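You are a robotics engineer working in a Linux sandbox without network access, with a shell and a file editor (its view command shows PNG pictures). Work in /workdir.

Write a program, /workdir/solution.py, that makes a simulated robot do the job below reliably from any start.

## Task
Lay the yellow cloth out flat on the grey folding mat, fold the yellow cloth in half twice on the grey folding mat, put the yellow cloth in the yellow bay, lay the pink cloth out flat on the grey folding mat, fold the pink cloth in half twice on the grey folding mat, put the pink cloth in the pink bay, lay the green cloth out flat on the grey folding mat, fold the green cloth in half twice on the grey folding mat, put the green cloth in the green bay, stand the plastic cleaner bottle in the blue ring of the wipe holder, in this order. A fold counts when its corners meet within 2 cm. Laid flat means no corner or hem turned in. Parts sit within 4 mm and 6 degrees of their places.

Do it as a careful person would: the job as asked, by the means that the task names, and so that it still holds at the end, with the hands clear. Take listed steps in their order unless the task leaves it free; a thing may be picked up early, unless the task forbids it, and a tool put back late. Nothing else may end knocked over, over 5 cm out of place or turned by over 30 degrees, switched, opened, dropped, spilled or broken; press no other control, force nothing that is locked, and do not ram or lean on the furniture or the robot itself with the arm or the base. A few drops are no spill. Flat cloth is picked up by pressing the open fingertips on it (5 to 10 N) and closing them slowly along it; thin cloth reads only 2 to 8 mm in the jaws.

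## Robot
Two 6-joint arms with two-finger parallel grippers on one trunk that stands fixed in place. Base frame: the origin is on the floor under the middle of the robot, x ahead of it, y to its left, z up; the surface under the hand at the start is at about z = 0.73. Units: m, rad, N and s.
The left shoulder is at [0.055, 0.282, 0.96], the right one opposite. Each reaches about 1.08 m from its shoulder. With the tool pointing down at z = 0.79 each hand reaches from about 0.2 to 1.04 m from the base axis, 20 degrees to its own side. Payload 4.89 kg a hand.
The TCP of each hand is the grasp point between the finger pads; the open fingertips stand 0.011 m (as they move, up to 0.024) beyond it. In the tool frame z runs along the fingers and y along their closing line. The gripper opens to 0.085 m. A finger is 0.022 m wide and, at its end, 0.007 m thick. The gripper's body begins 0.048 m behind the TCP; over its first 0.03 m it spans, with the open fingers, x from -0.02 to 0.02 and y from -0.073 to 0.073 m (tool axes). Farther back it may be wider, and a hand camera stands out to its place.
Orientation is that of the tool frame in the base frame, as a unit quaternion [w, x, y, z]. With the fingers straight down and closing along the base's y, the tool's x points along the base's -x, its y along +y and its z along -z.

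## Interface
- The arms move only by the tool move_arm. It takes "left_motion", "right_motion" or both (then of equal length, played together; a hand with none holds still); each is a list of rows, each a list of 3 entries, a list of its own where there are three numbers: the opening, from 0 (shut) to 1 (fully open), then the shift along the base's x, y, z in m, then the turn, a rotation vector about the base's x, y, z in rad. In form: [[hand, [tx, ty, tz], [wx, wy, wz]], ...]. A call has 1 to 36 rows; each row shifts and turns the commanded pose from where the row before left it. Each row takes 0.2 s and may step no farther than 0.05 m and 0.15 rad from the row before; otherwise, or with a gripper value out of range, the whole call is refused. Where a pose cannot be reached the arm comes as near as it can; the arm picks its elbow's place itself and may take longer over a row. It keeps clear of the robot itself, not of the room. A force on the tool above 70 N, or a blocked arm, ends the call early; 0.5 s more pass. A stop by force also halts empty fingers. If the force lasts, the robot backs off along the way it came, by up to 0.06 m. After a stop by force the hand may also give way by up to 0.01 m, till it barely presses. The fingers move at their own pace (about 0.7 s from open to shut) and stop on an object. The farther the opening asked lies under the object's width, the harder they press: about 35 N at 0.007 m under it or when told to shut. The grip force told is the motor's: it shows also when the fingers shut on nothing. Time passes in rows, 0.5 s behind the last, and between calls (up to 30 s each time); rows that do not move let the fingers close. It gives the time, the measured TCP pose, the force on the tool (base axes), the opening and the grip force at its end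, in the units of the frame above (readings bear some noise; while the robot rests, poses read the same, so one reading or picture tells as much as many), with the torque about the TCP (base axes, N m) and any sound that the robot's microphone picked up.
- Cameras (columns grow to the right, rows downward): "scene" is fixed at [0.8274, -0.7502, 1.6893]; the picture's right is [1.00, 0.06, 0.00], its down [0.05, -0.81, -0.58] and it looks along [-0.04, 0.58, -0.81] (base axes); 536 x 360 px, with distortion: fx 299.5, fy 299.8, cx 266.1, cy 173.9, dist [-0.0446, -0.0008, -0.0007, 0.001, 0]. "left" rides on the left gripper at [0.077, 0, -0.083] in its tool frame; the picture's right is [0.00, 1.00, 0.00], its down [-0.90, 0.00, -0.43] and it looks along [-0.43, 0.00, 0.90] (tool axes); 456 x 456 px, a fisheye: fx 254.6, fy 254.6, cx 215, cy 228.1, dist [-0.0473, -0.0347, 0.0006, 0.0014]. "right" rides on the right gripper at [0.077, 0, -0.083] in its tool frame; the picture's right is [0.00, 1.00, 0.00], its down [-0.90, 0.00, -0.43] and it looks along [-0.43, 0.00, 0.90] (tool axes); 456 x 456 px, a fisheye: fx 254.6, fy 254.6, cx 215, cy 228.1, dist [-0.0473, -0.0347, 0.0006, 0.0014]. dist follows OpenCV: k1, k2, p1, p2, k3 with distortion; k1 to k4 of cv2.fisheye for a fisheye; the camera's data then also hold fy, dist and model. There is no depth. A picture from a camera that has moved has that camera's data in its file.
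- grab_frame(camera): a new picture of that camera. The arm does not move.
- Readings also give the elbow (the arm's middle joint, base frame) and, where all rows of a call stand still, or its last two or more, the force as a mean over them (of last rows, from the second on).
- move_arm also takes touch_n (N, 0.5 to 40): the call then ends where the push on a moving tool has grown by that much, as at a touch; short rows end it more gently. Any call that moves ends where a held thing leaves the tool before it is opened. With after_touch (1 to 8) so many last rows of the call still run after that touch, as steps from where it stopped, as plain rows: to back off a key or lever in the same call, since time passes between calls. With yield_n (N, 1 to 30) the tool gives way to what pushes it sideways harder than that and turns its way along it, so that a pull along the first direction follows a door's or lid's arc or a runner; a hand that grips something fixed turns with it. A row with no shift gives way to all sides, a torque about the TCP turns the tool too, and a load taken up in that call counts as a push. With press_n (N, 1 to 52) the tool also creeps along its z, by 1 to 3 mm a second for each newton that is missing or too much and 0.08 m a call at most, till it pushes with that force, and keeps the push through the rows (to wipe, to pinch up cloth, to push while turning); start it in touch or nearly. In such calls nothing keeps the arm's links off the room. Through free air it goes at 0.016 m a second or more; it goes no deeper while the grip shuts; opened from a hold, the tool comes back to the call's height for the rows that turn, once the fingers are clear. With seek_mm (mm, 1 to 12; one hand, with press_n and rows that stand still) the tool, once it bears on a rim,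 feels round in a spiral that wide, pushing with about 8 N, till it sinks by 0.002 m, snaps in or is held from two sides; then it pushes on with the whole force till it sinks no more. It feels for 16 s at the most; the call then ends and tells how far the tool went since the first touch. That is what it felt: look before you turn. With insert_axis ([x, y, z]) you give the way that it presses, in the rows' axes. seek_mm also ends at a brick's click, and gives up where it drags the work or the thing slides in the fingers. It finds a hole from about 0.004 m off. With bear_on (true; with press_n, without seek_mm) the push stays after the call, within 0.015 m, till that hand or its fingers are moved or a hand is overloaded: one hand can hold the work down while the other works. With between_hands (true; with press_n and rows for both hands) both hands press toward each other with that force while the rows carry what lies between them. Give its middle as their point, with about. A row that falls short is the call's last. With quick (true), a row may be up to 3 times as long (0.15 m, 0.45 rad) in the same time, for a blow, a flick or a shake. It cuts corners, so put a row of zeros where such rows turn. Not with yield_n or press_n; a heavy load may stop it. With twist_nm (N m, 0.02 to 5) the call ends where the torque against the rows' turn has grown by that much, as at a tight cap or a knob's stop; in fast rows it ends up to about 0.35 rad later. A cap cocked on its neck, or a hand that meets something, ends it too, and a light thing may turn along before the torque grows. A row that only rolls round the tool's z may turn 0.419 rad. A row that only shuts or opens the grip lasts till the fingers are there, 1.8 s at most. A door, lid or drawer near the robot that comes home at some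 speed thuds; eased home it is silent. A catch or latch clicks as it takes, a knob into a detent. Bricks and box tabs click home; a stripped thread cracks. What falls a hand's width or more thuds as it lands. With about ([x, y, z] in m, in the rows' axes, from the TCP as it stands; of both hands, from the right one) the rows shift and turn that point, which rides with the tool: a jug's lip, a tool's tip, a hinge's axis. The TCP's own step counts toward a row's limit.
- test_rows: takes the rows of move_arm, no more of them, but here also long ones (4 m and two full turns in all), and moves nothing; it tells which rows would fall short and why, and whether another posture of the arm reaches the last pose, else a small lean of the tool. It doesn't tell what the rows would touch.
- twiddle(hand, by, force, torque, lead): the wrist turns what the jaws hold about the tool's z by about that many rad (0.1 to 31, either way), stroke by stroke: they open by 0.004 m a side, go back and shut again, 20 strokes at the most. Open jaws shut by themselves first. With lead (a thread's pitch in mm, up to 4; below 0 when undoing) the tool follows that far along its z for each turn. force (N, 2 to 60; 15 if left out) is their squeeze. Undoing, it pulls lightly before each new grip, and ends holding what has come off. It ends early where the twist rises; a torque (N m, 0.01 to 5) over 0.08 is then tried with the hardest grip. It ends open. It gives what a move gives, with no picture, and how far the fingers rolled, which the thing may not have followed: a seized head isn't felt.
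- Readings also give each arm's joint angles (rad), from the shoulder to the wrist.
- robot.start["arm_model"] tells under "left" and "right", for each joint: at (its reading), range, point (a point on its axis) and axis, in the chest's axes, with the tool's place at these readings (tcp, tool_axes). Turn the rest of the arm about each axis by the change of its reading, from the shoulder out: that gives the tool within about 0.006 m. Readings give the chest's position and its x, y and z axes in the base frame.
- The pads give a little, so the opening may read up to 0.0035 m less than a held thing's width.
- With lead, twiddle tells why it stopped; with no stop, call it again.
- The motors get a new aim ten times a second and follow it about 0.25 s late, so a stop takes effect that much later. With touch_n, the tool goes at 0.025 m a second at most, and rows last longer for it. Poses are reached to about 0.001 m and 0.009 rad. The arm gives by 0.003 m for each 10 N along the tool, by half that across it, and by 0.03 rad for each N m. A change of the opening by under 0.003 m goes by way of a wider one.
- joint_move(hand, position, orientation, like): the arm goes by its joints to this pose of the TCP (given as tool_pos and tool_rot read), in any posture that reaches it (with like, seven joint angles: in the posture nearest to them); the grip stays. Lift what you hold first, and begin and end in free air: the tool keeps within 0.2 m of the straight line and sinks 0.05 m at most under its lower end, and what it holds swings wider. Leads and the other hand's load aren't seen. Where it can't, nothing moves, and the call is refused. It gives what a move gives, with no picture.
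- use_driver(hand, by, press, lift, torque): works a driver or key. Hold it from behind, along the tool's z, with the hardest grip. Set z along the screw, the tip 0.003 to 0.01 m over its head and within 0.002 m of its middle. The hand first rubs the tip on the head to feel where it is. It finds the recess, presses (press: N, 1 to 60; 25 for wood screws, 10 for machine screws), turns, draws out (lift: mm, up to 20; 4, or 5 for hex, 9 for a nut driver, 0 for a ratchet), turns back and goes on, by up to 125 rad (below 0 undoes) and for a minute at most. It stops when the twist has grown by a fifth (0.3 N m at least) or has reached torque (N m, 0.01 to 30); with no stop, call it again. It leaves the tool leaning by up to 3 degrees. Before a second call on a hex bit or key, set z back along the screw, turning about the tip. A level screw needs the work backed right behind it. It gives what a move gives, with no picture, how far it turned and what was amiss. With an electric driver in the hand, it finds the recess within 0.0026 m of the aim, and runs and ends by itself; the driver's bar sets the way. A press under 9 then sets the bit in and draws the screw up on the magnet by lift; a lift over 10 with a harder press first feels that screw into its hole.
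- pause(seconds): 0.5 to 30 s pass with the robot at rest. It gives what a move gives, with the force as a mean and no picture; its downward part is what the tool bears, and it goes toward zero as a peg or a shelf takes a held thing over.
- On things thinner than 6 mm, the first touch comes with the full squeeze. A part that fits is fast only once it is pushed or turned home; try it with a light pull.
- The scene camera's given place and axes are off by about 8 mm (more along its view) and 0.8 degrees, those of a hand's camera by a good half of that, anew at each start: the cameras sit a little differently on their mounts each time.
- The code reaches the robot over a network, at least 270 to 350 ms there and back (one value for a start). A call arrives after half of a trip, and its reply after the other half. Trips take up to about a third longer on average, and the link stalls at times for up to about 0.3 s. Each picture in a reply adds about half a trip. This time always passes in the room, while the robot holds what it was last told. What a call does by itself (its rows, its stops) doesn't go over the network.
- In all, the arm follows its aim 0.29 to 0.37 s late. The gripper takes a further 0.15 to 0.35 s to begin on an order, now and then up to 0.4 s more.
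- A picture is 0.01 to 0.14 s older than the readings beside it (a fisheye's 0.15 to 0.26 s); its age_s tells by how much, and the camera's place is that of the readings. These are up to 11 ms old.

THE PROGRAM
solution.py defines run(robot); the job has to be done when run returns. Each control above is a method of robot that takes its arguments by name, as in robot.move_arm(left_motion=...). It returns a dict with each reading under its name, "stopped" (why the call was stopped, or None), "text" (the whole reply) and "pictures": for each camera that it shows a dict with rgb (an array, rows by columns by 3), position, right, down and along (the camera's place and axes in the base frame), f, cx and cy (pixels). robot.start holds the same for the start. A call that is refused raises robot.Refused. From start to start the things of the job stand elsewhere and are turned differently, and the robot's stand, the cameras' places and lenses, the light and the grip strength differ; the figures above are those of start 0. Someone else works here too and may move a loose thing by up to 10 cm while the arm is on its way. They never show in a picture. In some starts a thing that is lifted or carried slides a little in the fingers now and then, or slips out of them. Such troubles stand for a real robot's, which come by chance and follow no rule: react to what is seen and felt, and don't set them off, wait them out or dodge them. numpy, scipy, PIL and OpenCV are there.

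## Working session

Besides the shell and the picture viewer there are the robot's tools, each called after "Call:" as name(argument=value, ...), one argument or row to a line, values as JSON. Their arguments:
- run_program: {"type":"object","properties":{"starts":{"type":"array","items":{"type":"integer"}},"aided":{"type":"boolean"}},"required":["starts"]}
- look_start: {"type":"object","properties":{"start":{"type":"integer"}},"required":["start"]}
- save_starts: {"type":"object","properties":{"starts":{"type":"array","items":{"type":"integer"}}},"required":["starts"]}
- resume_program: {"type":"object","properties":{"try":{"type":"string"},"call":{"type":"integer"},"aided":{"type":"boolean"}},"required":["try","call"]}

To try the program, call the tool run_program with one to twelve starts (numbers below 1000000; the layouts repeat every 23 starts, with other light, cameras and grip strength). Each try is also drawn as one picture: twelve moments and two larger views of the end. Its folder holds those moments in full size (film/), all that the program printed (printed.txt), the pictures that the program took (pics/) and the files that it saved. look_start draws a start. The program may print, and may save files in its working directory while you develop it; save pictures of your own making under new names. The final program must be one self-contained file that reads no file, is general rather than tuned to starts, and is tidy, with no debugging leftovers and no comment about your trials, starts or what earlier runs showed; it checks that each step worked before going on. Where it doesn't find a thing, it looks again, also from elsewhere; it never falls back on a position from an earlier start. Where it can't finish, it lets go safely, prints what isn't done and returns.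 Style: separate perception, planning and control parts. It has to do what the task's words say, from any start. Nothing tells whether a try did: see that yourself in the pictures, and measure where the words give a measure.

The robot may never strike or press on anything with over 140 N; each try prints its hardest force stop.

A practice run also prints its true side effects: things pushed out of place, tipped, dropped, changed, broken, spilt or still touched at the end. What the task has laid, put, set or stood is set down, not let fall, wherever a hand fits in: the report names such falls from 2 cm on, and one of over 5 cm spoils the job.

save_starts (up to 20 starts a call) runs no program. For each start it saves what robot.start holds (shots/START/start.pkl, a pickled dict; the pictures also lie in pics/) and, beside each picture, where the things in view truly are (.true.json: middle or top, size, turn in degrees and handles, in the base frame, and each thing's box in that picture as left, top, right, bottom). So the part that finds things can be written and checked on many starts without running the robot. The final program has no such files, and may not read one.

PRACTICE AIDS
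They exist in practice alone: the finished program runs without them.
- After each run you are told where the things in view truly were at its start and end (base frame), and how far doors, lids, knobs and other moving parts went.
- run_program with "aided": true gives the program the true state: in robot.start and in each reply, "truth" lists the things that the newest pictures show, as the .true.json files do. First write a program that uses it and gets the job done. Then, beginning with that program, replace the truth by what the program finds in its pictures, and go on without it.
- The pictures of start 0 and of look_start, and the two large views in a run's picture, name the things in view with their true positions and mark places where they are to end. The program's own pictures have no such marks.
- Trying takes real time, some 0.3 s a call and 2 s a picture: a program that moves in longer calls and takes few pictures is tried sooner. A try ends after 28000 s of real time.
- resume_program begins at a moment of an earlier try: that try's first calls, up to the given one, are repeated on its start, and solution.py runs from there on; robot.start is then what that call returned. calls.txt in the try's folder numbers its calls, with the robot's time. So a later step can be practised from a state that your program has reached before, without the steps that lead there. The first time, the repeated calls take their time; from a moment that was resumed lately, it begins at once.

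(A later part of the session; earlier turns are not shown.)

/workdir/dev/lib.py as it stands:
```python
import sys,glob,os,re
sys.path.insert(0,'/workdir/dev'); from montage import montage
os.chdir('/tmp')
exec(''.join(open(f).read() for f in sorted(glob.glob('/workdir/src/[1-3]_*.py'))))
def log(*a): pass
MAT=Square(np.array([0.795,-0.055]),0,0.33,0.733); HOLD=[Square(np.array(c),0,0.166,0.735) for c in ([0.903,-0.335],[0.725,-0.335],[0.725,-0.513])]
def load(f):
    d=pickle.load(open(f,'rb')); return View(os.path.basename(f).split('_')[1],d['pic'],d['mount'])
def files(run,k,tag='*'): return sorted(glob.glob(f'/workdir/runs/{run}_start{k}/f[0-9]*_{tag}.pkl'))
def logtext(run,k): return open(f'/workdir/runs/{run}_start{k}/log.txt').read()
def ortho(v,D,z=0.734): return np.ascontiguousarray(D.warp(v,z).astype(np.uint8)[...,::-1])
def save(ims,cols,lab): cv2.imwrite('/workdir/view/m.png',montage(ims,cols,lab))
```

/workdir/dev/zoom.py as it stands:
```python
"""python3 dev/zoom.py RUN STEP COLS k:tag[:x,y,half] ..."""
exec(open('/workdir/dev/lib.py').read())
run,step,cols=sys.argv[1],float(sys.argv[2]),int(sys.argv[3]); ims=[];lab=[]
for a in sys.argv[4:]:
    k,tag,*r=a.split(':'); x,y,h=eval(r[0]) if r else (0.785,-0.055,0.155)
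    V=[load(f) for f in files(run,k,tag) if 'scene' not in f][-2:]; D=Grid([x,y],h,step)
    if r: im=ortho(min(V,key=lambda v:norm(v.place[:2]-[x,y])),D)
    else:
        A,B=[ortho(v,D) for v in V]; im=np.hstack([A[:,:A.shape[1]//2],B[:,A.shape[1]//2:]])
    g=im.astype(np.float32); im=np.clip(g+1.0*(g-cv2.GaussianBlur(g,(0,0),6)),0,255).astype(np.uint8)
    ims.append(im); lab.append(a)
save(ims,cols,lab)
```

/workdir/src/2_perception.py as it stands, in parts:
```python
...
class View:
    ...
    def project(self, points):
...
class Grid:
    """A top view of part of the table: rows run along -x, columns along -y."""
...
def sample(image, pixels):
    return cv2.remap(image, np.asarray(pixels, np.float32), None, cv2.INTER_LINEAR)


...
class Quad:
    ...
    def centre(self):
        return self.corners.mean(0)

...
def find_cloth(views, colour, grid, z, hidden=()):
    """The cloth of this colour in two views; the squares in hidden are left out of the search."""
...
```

View /workdir/view/m1.png

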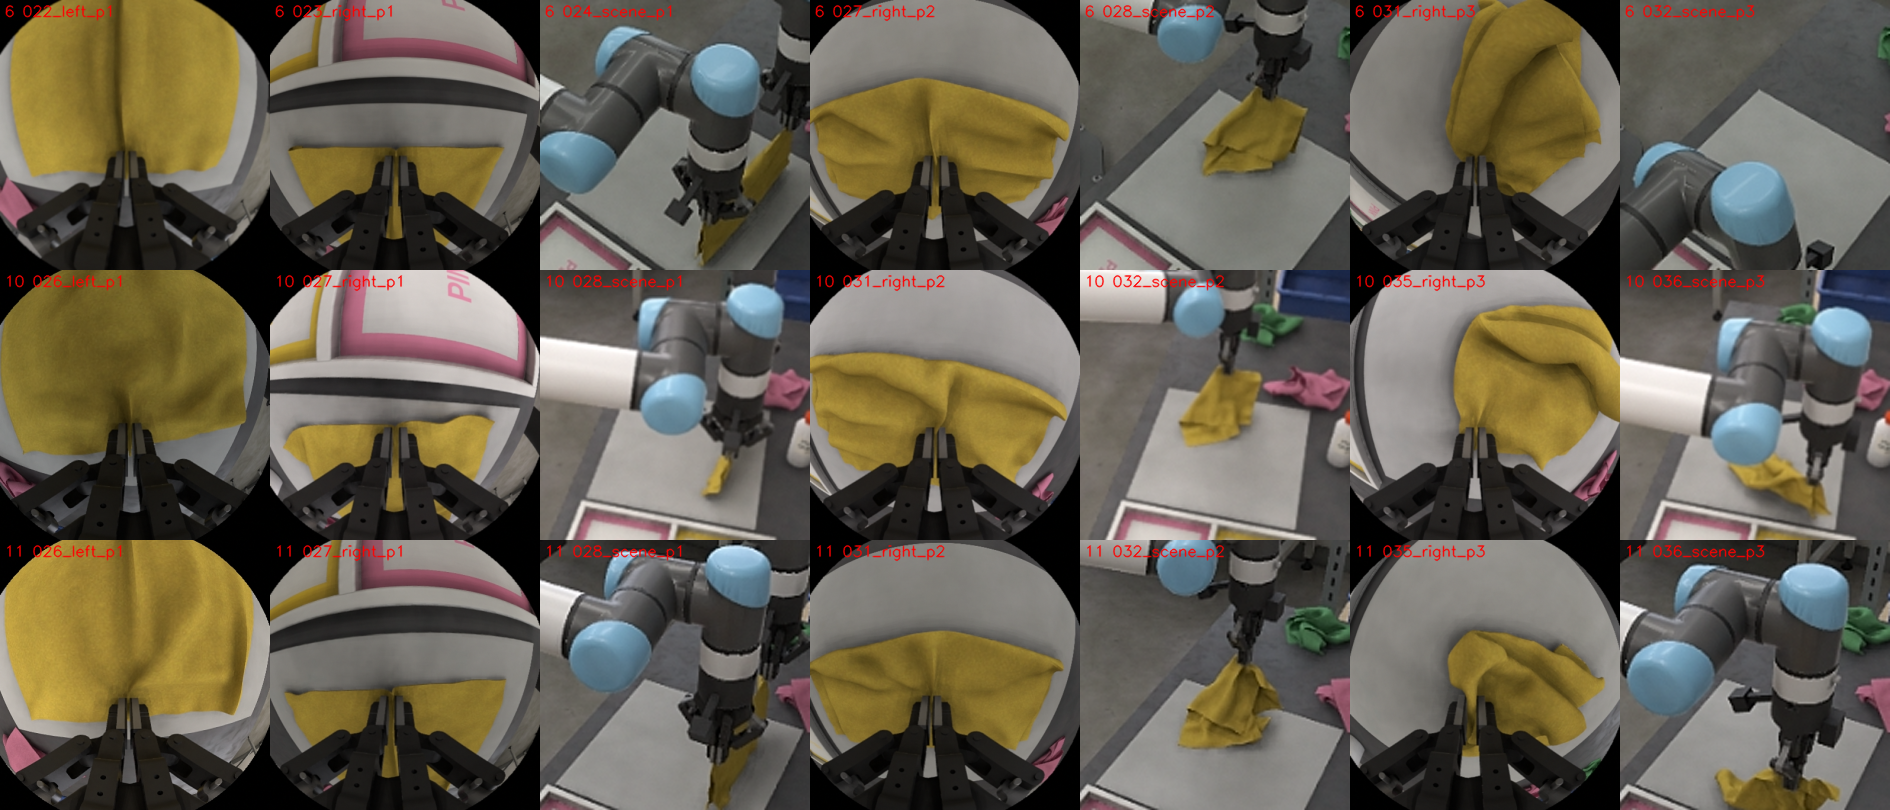

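View /workdir/view/m.png

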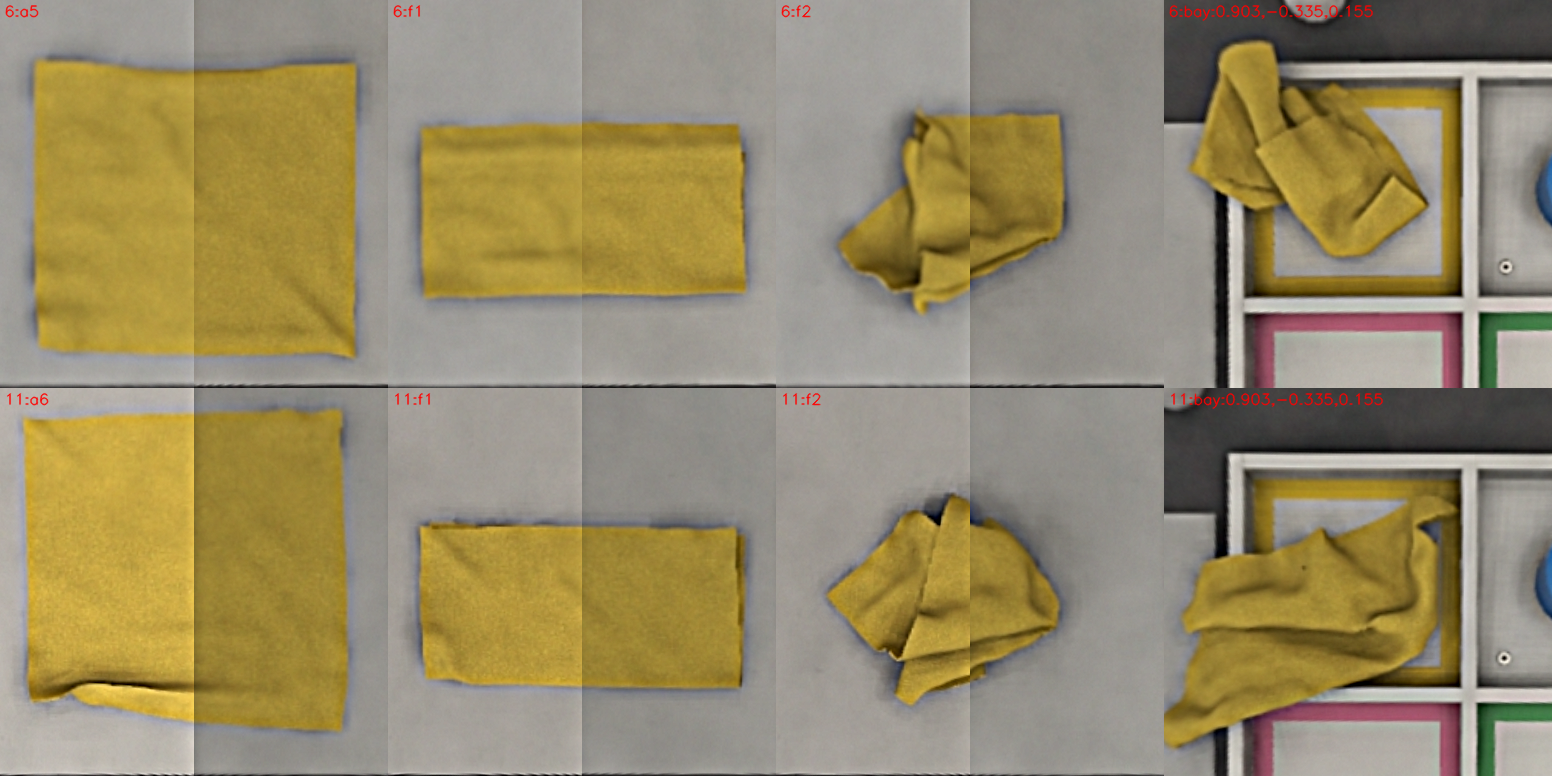

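```bash
cd /workdir && for k in 6 10 11; do head -1 runs/009_start$k/log.txt | cut -c1-200; grep -E 'SEE (a[567]|f1)' runs/009_start$k/log.txt | tail -2; done; awk '/SEE a5/,/SEE f1/' runs/009_start6/log.txt | cut -c1-170
```

```text
yellow {'flip': -1, 'lean1': np.float64(0.0), 'lean2': np.float64(0.6), 'press': 4, 'gap': np.float64(0.03)}
SEE a5 area 0.0585 centre [0.7713, -0.0556] sides [0.2278, 0.2573, 0.2281, 0.2544] gaps [0.0006, 0.0002, 0.0012, 0.006] stray 0.0059 skew 0.0213 yaw -0.006
SEE f1 area 0.0348 centre [0.7726, -0.0556] sides [0.2579, 0.1355, 0.2568, 0.1365] gaps [0.0021, 0.0024, 0.0047, 0.0039] stray 0.003 skew 0.0164 yaw 0.0082
yellow {'flip': -1, 'lean1': np.float64(0.6), 'lean2': np.float64(0.0), 'press': 4, 'gap': np.float64(0.03)}
SEE a7 area 0.0558 centre [0.7579, -0.0791] sides [0.2365, 0.2142, 0.2565, 0.2396] gaps [0.0107, 0.0087, 0.0033, 0.0031] stray 0.0281 skew 0.1888 yaw 0.1087
SEE f1 area 0.0363 centre [0.776, -0.0527] sides [0.2608, 0.145, 0.2525, 0.1376] gaps [0.0004, 0.0106, 0.0023, 0.0033] stray 0.0109 skew 0.1207 yaw 0.0267
yellow {'flip': -1, 'lean1': np.float64(0.0), 'lean2': np.float64(0.6), 'press': 4, 'gap': np.float64(0.03)}
SEE a6 area 0.0614 centre [0.7979, -0.0486] sides [0.2584, 0.264, 0.2532, 0.2213] gaps [0.0015, 0.0106, 0.0026, 0.0007] stray 0.007 skew 0.1554 yaw -0.1306
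SEE f1 area 0.0326 centre [0.7656, -0.0553] sides [0.1277, 0.2596, 0.1266, 0.2552] gaps [0.0038, 0.0056, 0.0032, 0.0053] stray 0.0041 skew 0.0412 yaw -0.0152
SEE a5 area 0.0585 centre [0.7713, -0.0556] sides [0.2278, 0.2573, 0.2281, 0.2544] gaps [0.0006, 0.0002, 0.0012, 0.006] stray 0.0059 skew 0.0213 yaw -0.006
t 152.4 real 489 rows 16 {} []
     left [0.7741, 0.0585, 0.7583] err [1.2, 1.2, -0.7] yaw 1.56 lean 0.00 F [0.5, 0.4, 1.1] gap 0.0304 0.4
     right [0.771, -0.1668, 0.7587] err [1.3, 1.7, -0.3] yaw 1.56 lean 0.00 F [-0.9, -0.7, -0.5] gap 0.0296 0.0
t 158.9 real 512 rows 4 {'press_n': 9} []
     left [0.7735, 0.0572, 0.7585] err [0.6, -0.1, -0.5] yaw 1.56 lean 0.00 F [-1.4, -0.2, 9.1] gap 0.0027 6.5
     right [0.7699, -0.1679, 0.7587] err [0.2, 0.6, -0.3] yaw 1.56 lean 0.00 F [-1.7, 0.4, 9.9] gap 0.0042 3.2
PINCH {'left': 0.0027, 'right': 0.0042}
look 22 left p1
look 23 right p1
t 162.5 real 529 rows 6 {} []
     left [0.8898, 0.0577, 0.8833] err [0.5, -1.4, -3.7] yaw 1.57 lean 0.06 F [0.8, -1.1, -1.3] gap 0.0027 5.6
     right [0.8903, -0.1689, 0.8853] err [-1.1, -1.8, -1.7] yaw 1.57 lean 0.00 F [-0.3, 0.3, -0.2] gap 0.0025 24.0
look 24 scene p1
t 165.3 real 545 rows 6 {} []
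     left [0.7104, 0.0577, 0.7595] err [-0.3, -0.4, -0.5] yaw 1.57 lean 0.00 F [2.5, 0.1, 4.3] gap 0.0027 6.1
     right [0.7128, -0.1684, 0.7596] err [1.4, -0.6, -0.4] yaw 1.57 lean 0.00 F [2.4, 0.0, 2.8] gap 0.0025 23.6
t 171.4 real 559 rows 20 {} []
     left [0.8055, 0.0557, 0.9734] err [-0.6, 0.2, -2.6] yaw 0.00 lean 0.00 F [-0.2, 0.4, 0.4] gap 0.0849 0.0
     right [0.805, -0.1637, 0.9758] err [-1.1, 0.8, -0.2] yaw 0.00 lean 0.00 F [0.4, -0.2, 0.0] gap 0.0852 0.0
look 25 left f1
look 26 right f1
SEE f1 area 0.0348 centre [0.7726, -0.0556] sides [0.2579, 0.1355, 0.2568, 0.1365] gaps [0.0021, 0.0024, 0.0047, 0.0039] stray 0.003 skew 0.0164 yaw 0.0082
```

```bash
cd /workdir && ls runs/009_start2/film | head -30; python3 - <<'E'
import cv2,glob,sys,numpy as np
sys.path.insert(0,'dev'); from montage import montage
f=sorted(glob.glob('runs/009_start2/film/*'))
print(cv2.imread(f[0]).shape)
E
python3 dev/zoom.py 009 0.0008 4 2:a3 2:a4 2:a6 2:a7 0:a7 5:a4 9:a4 1:a8
```

```text
00_0s.png
01_14s.png
02_27s.png
03_49s.png
04_70s.png
05_91s.png
06_105s.png
07_127s.png
08_155s.png
09_187s.png
10_211s.png
11_238s.png
(400, 640, 3)
```

View /workdir/view/m.png

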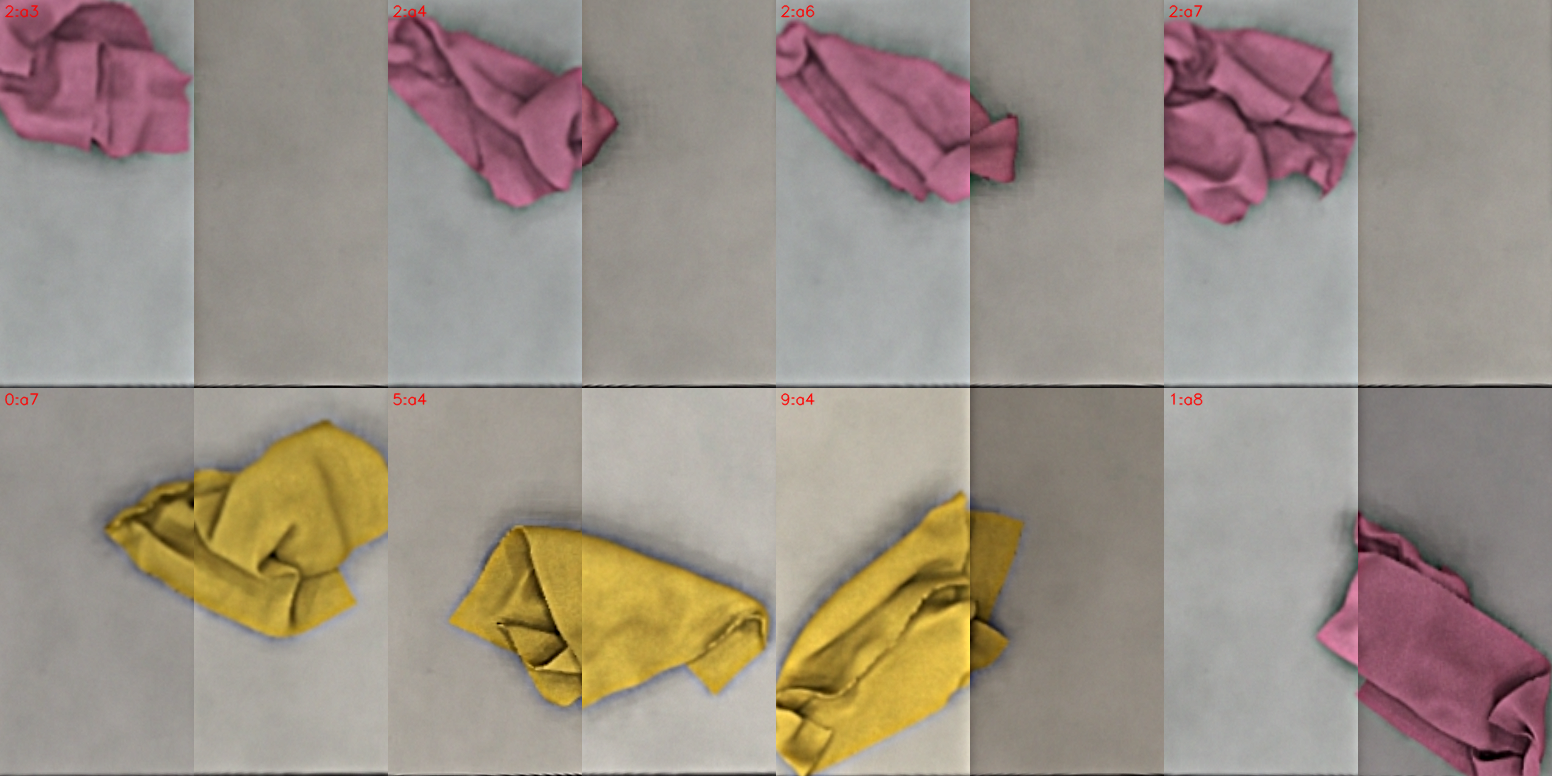

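View /workdir/runs/009_start2/film.png

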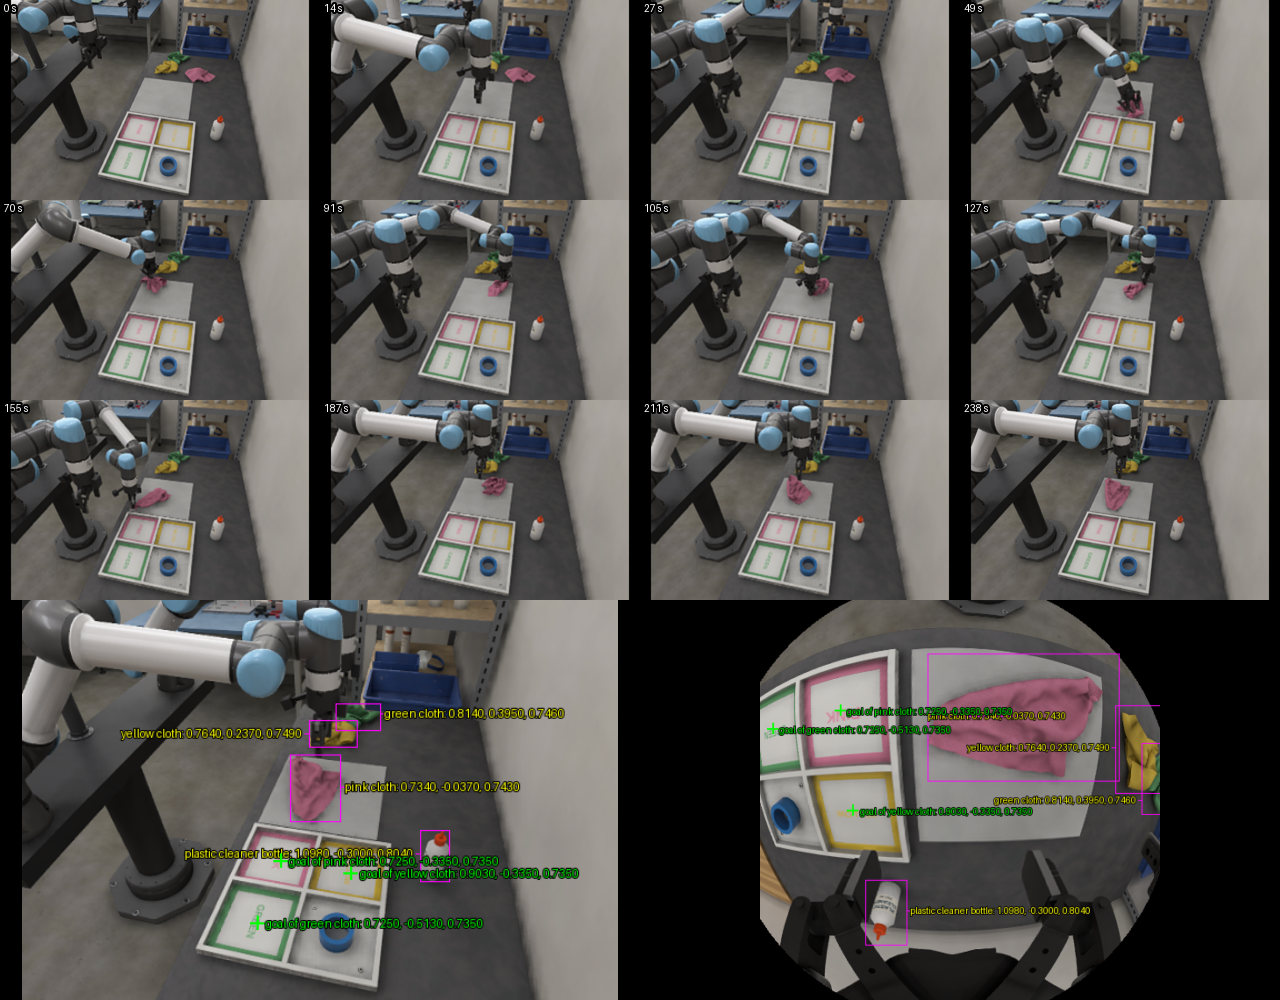

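```bash
cd /workdir && for k in 0 1 6 7 8 9 10 11; do grep -B3 STRETCH runs/009_start$k/log.txt | grep -v '^--' | sed -e 's/real [0-9]* //; s/err \[[^]]*\] //; s/\[.stopped in/ /' | cut -c1-120; done | head -60; grep -h 'left the tool' -A2 runs/009_start*/log.txt | grep -v SETBACK | grep -E '^ +(left|right)' | awk '{print $1,$(NF-1),$NF}' | tr '\n' ';'
```

```text
t 227.8 rows 2 {'touch_n': 2.0}   row 2 (right hand): the force on the tool changed by as much as was asked; the command
     left [0.592, 0.095, 0.9919] yaw 0.81 lean 0.00 F [0.5, -2.3, -0.8] gap 0.0025 34.8
     right [0.5909, -0.2055, 0.9952] yaw 2.38 lean 0.00 F [1.4, 1.1, -0.2] gap 0.0023 35.3
STRETCH 0.3006 0.0262
t 128.7 rows 2 {'touch_n': 2.0} []
     left [0.5951, 0.1066, 0.9941] yaw 1.56 lean 0.00 F [0.4, -0.8, -0.3] gap 0.002 13.7
     right [0.5927, -0.2201, 0.9957] yaw 1.56 lean 0.00 F [0.5, 0.2, 0.5] gap 0.0017 26.7
STRETCH 0.325 0.0458
t 111.1 rows 2 {'touch_n': 2.0}   row 1 (left hand): the force on the tool changed by as much as was asked; the commande
     left [0.9639, 0.0655, 0.9944] yaw -1.04 lean 0.42 F [0.4, -0.4, -0.4] gap 0.0022 2.2
     right [0.9681, -0.1716, 0.9939] yaw -1.82 lean 0.30 F [-0.2, 0.3, -0.5] gap 0.0036 23.5
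STRETCH 0.2342 0.007
t 137.0 rows 2 {'touch_n': 2.0}   row 1 (left hand): the force on the tool changed by as much as was asked; the commande
     left [0.5923, 0.0613, 0.9953] yaw -1.57 lean 0.00 F [-0.1, -2.4, 0.1] gap 0.0026 23.5
     right [0.5969, -0.1715, 0.9962] yaw 1.57 lean 0.00 F [0.6, 2.2, -0.7] gap 0.0023 23.6
STRETCH 0.233 0.0032
t 126.7 rows 2 {'touch_n': 2.0}   row 2 (left hand): the force on the tool changed by as much as was asked; the commande
     left [0.593, 0.0865, 0.9944] yaw -1.47 lean 0.00 F [0.2, -1.7, 0.3] gap 0.0021 7.8
     right [0.5896, -0.1946, 0.9951] yaw 2.29 lean 0.00 F [-0.5, 2.9, -0.1] gap 0.0027 12.4
STRETCH 0.2812 0.0194
t 236.0 rows 2 {'touch_n': 2.0}   row 1 (left hand): the force on the tool changed by as much as was asked; the commande
     left [0.9626, 0.0661, 0.9917] yaw 1.56 lean 0.42 F [-1.5, -1.3, 0.2] gap 0.0003 30.6
     right [0.962, -0.1778, 0.9942] yaw 1.56 lean 0.30 F [-0.2, 1.4, -0.5] gap 0.0028 4.6
STRETCH 0.2405 0.0123
t 203.2 rows 1 {'touch_n': 2.0}   row 1 (left hand): the force on the tool changed by as much as was asked; the commande
     left [0.592, 0.0978, 0.9959] yaw -2.51 lean 0.00 F [0.2, -1.8, -0.4] gap 0.0022 5.8
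     right [0.5963, -0.2111, 0.9947] yaw -1.59 lean 0.00 F [0.5, 1.9, 0.3] gap 0.0027 6.3
STRETCH 0.3092 0.0246
t 242.1 rows 2 {'touch_n': 2.0}   row 2 (left hand): the force on the tool changed by as much as was asked; the commande
     left [0.9651, 0.0873, 0.9938] yaw -1.63 lean 0.42 F [0.5, 0.9, -0.5] gap 0.0031 9.9
     right [0.9663, -0.1961, 0.9932] yaw 0.57 lean 0.30 F [0.4, 0.3, -0.2] gap 0.0 11.7
STRETCH 0.2806 0.0166
t 184.4 rows 2 {'touch_n': 2.0}   row 2 (left hand): the force on the tool changed by as much as was asked; the commande
     left [0.9622, 0.0864, 0.9935] yaw -0.79 lean 0.42 F [0.2, -2.5, -0.1] gap 0.0027 27.8
     right [0.9636, -0.1986, 0.9943] yaw -2.36 lean 0.30 F [-0.7, 1.7, 0.2] gap 0.0022 28.4
STRETCH 0.2817 0.0287
t 219.5 rows 2 {'touch_n': 2.0}   row 1 (left hand): the force on the tool changed by as much as was asked; the commande
     left [0.5919, 0.0663, 0.9948] yaw -1.90 lean 0.00 F [0.9, -0.8, -0.3] gap 0.0028 3.6
     right [0.5916, -0.1771, 0.9937] yaw -1.28 lean 0.00 F [0.4, 2.4, -0.2] gap 0.0024 27.5
STRETCH 0.2435 0.0051
t 158.7 rows 2 {'touch_n': 2.0}   row 1 (left hand): the force on the tool changed by as much as was asked; the commande
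     left [0.9619, 0.0658, 0.991] yaw -1.57 lean 0.45 F [-0.5, -0.6, 0.7] gap 0.0024 10.7
     right [0.9645, -0.1763, 0.9946] yaw 1.57 lean 0.30 F [-0.2, 0.8, -0.8] gap 0.002 6.3
STRETCH 0.2383 0.0233
right 0.0 0.1;left 0.0404 0.1;left 0.0044 8.6;right 0.0 0.0;left 0.0044 8.5;right 0.0002 19.3;left 0.0403 0.1;right 0.0002 17.3;left 0.0399 0.2;left 0.0015 15.6;right 0.0 16.6;left 0.0015 14.6;left 0.0074 1.6;left 0.0003 16.5;right 0.0002 16.1;left 0.0405 0.0;left 0.0 21.7;left 0.0401 0.0;left 0.0032 1.5;left 0.0406 0.0;left 0.0102 0.2;right 0.0078 0.7;left 0.0405 0.1;left 0.0 18.7;left 0.0402 0.0;left 0.0001 25.0;right 0.0026 31.3;left 0.0398 0.0;left 0.0023 35.5;right 0.0 28.8;left 0.0023 35.9;right 0.0002 21.3;left 0.0401 0.0;
```

```bash
cd /workdir && cat > /tmp/t1.py <<'E'
exec(open('/workdir/dev/lib.py').read())
for k,tag in ((6,'a5'),(11,'a6')):
    V=[load(f) for f in files('009',k,tag)]
    c=find_cloth(V,'yellow',Grid([0.78,-0.05],0.25,0.001),0.733,HOLD)
    for f in files('009',k,'p1')[:2]:
        v=load(f); sgn=1 if v.camera=='left' else -1
        for x in c.quad.centre[0]+np.array([-0.05,-0.035,0.035,0.05]):
            ys=np.arange(0.1,0.16,0.0002)*sgn+c.quad.centre[1]
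            px=v.project(np.c_[np.full(len(ys),x),ys,np.full(len(ys),0.734)])
            col=sample(v.rgb.astype(np.float32),px[None])[0]; ch=col[:,0]-col[:,2]
            e=ys[np.argmax(ch<0.5*ch[:30].mean())]
            o=c.outline[(abs(c.outline[:,0]-x)<0.002)&((c.outline[:,1]-c.quad.centre[1])*sgn>0)][:,1].mean()
            print(k,v.camera,round(x,3),'near %.4f far %.4f  outward bias %.1f mm'%(e,o,1000*sgn*(o-e)))
E
python3 /tmp/t1.py; grep -A3 "press_n': 9" runs/009_start{6,10,11}/log.txt | grep -E 'right \[0.7[67]..?, -0.05' | cut -c1-170; python3 -c "
import json
print([t for t in json.load(open('/workdir/shots/0/pics/000_scene.true.json'))['things'] if 'cloth' in t['name']][:1])"
```

```text
6 left 0.721 near 0.0741 far 0.0724  outward bias -1.7 mm
6 left 0.736 near 0.0773 far 0.0724  outward bias -4.9 mm
6 left 0.806 near 0.0747 far 0.0725  outward bias -2.2 mm
6 left 0.821 near 0.0739 far 0.0725  outward bias -1.4 mm
6 right 0.721 near -0.1833 far -0.1835  outward bias 0.2 mm
6 right 0.736 near -0.1841 far -0.1835  outward bias -0.6 mm
6 right 0.806 near -0.1831 far -0.1835  outward bias 0.4 mm
6 right 0.821 near -0.1831 far -0.1844  outward bias 1.3 mm
11 left 0.748 near 0.0768 far 0.0783  outward bias 1.5 mm
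11 left 0.763 near 0.0772 far 0.0775  outward bias 0.3 mm
11 left 0.833 near 0.0814 far 0.0795  outward bias -1.9 mm
11 left 0.848 near 0.0826 far 0.0795  outward bias -3.1 mm
11 right 0.748 near -0.1772 far -0.1769  outward bias -0.3 mm
11 right 0.763 near -0.1774 far -0.1775  outward bias 0.1 mm
11 right 0.833 near -0.1742 far -0.1745  outward bias 0.3 mm
11 right 0.848 near -0.1740 far -0.1745  outward bias 0.5 mm
runs/009_start6/log.txt-     right [0.7737, -0.0553, 0.7592] err [1.1, 0.3, 1.2] yaw 0.02 lean 0.00 F [1.6, -0.3, 9.1] gap 0.0054 2.4
runs/009_start10/log.txt-     right [0.7774, -0.0523, 0.7589] err [1.4, 0.4, 0.9] yaw 0.15 lean 0.00 F [-1.4, -0.7, 8.9] gap 0.0018 28.6
runs/009_start11/log.txt-     right [0.7657, -0.0547, 0.7588] err [0.1, 0.6, 0.8] yaw -0.02 lean 0.00 F [0.9, 1.5, 6.8] gap 0.0018 23.2
[{'name': 'yellow cloth', 'centre': [0.764, 0.237, 0.749], 'corners': [[0.835, 0.201, 0.754], [0.837, 0.264, 0.762], [0.718, 0.339, 0.739], [0.687, 0.171, 0.731]], 'top_z': 0.782, 'box': [246, 99, 283, 127]}]
```

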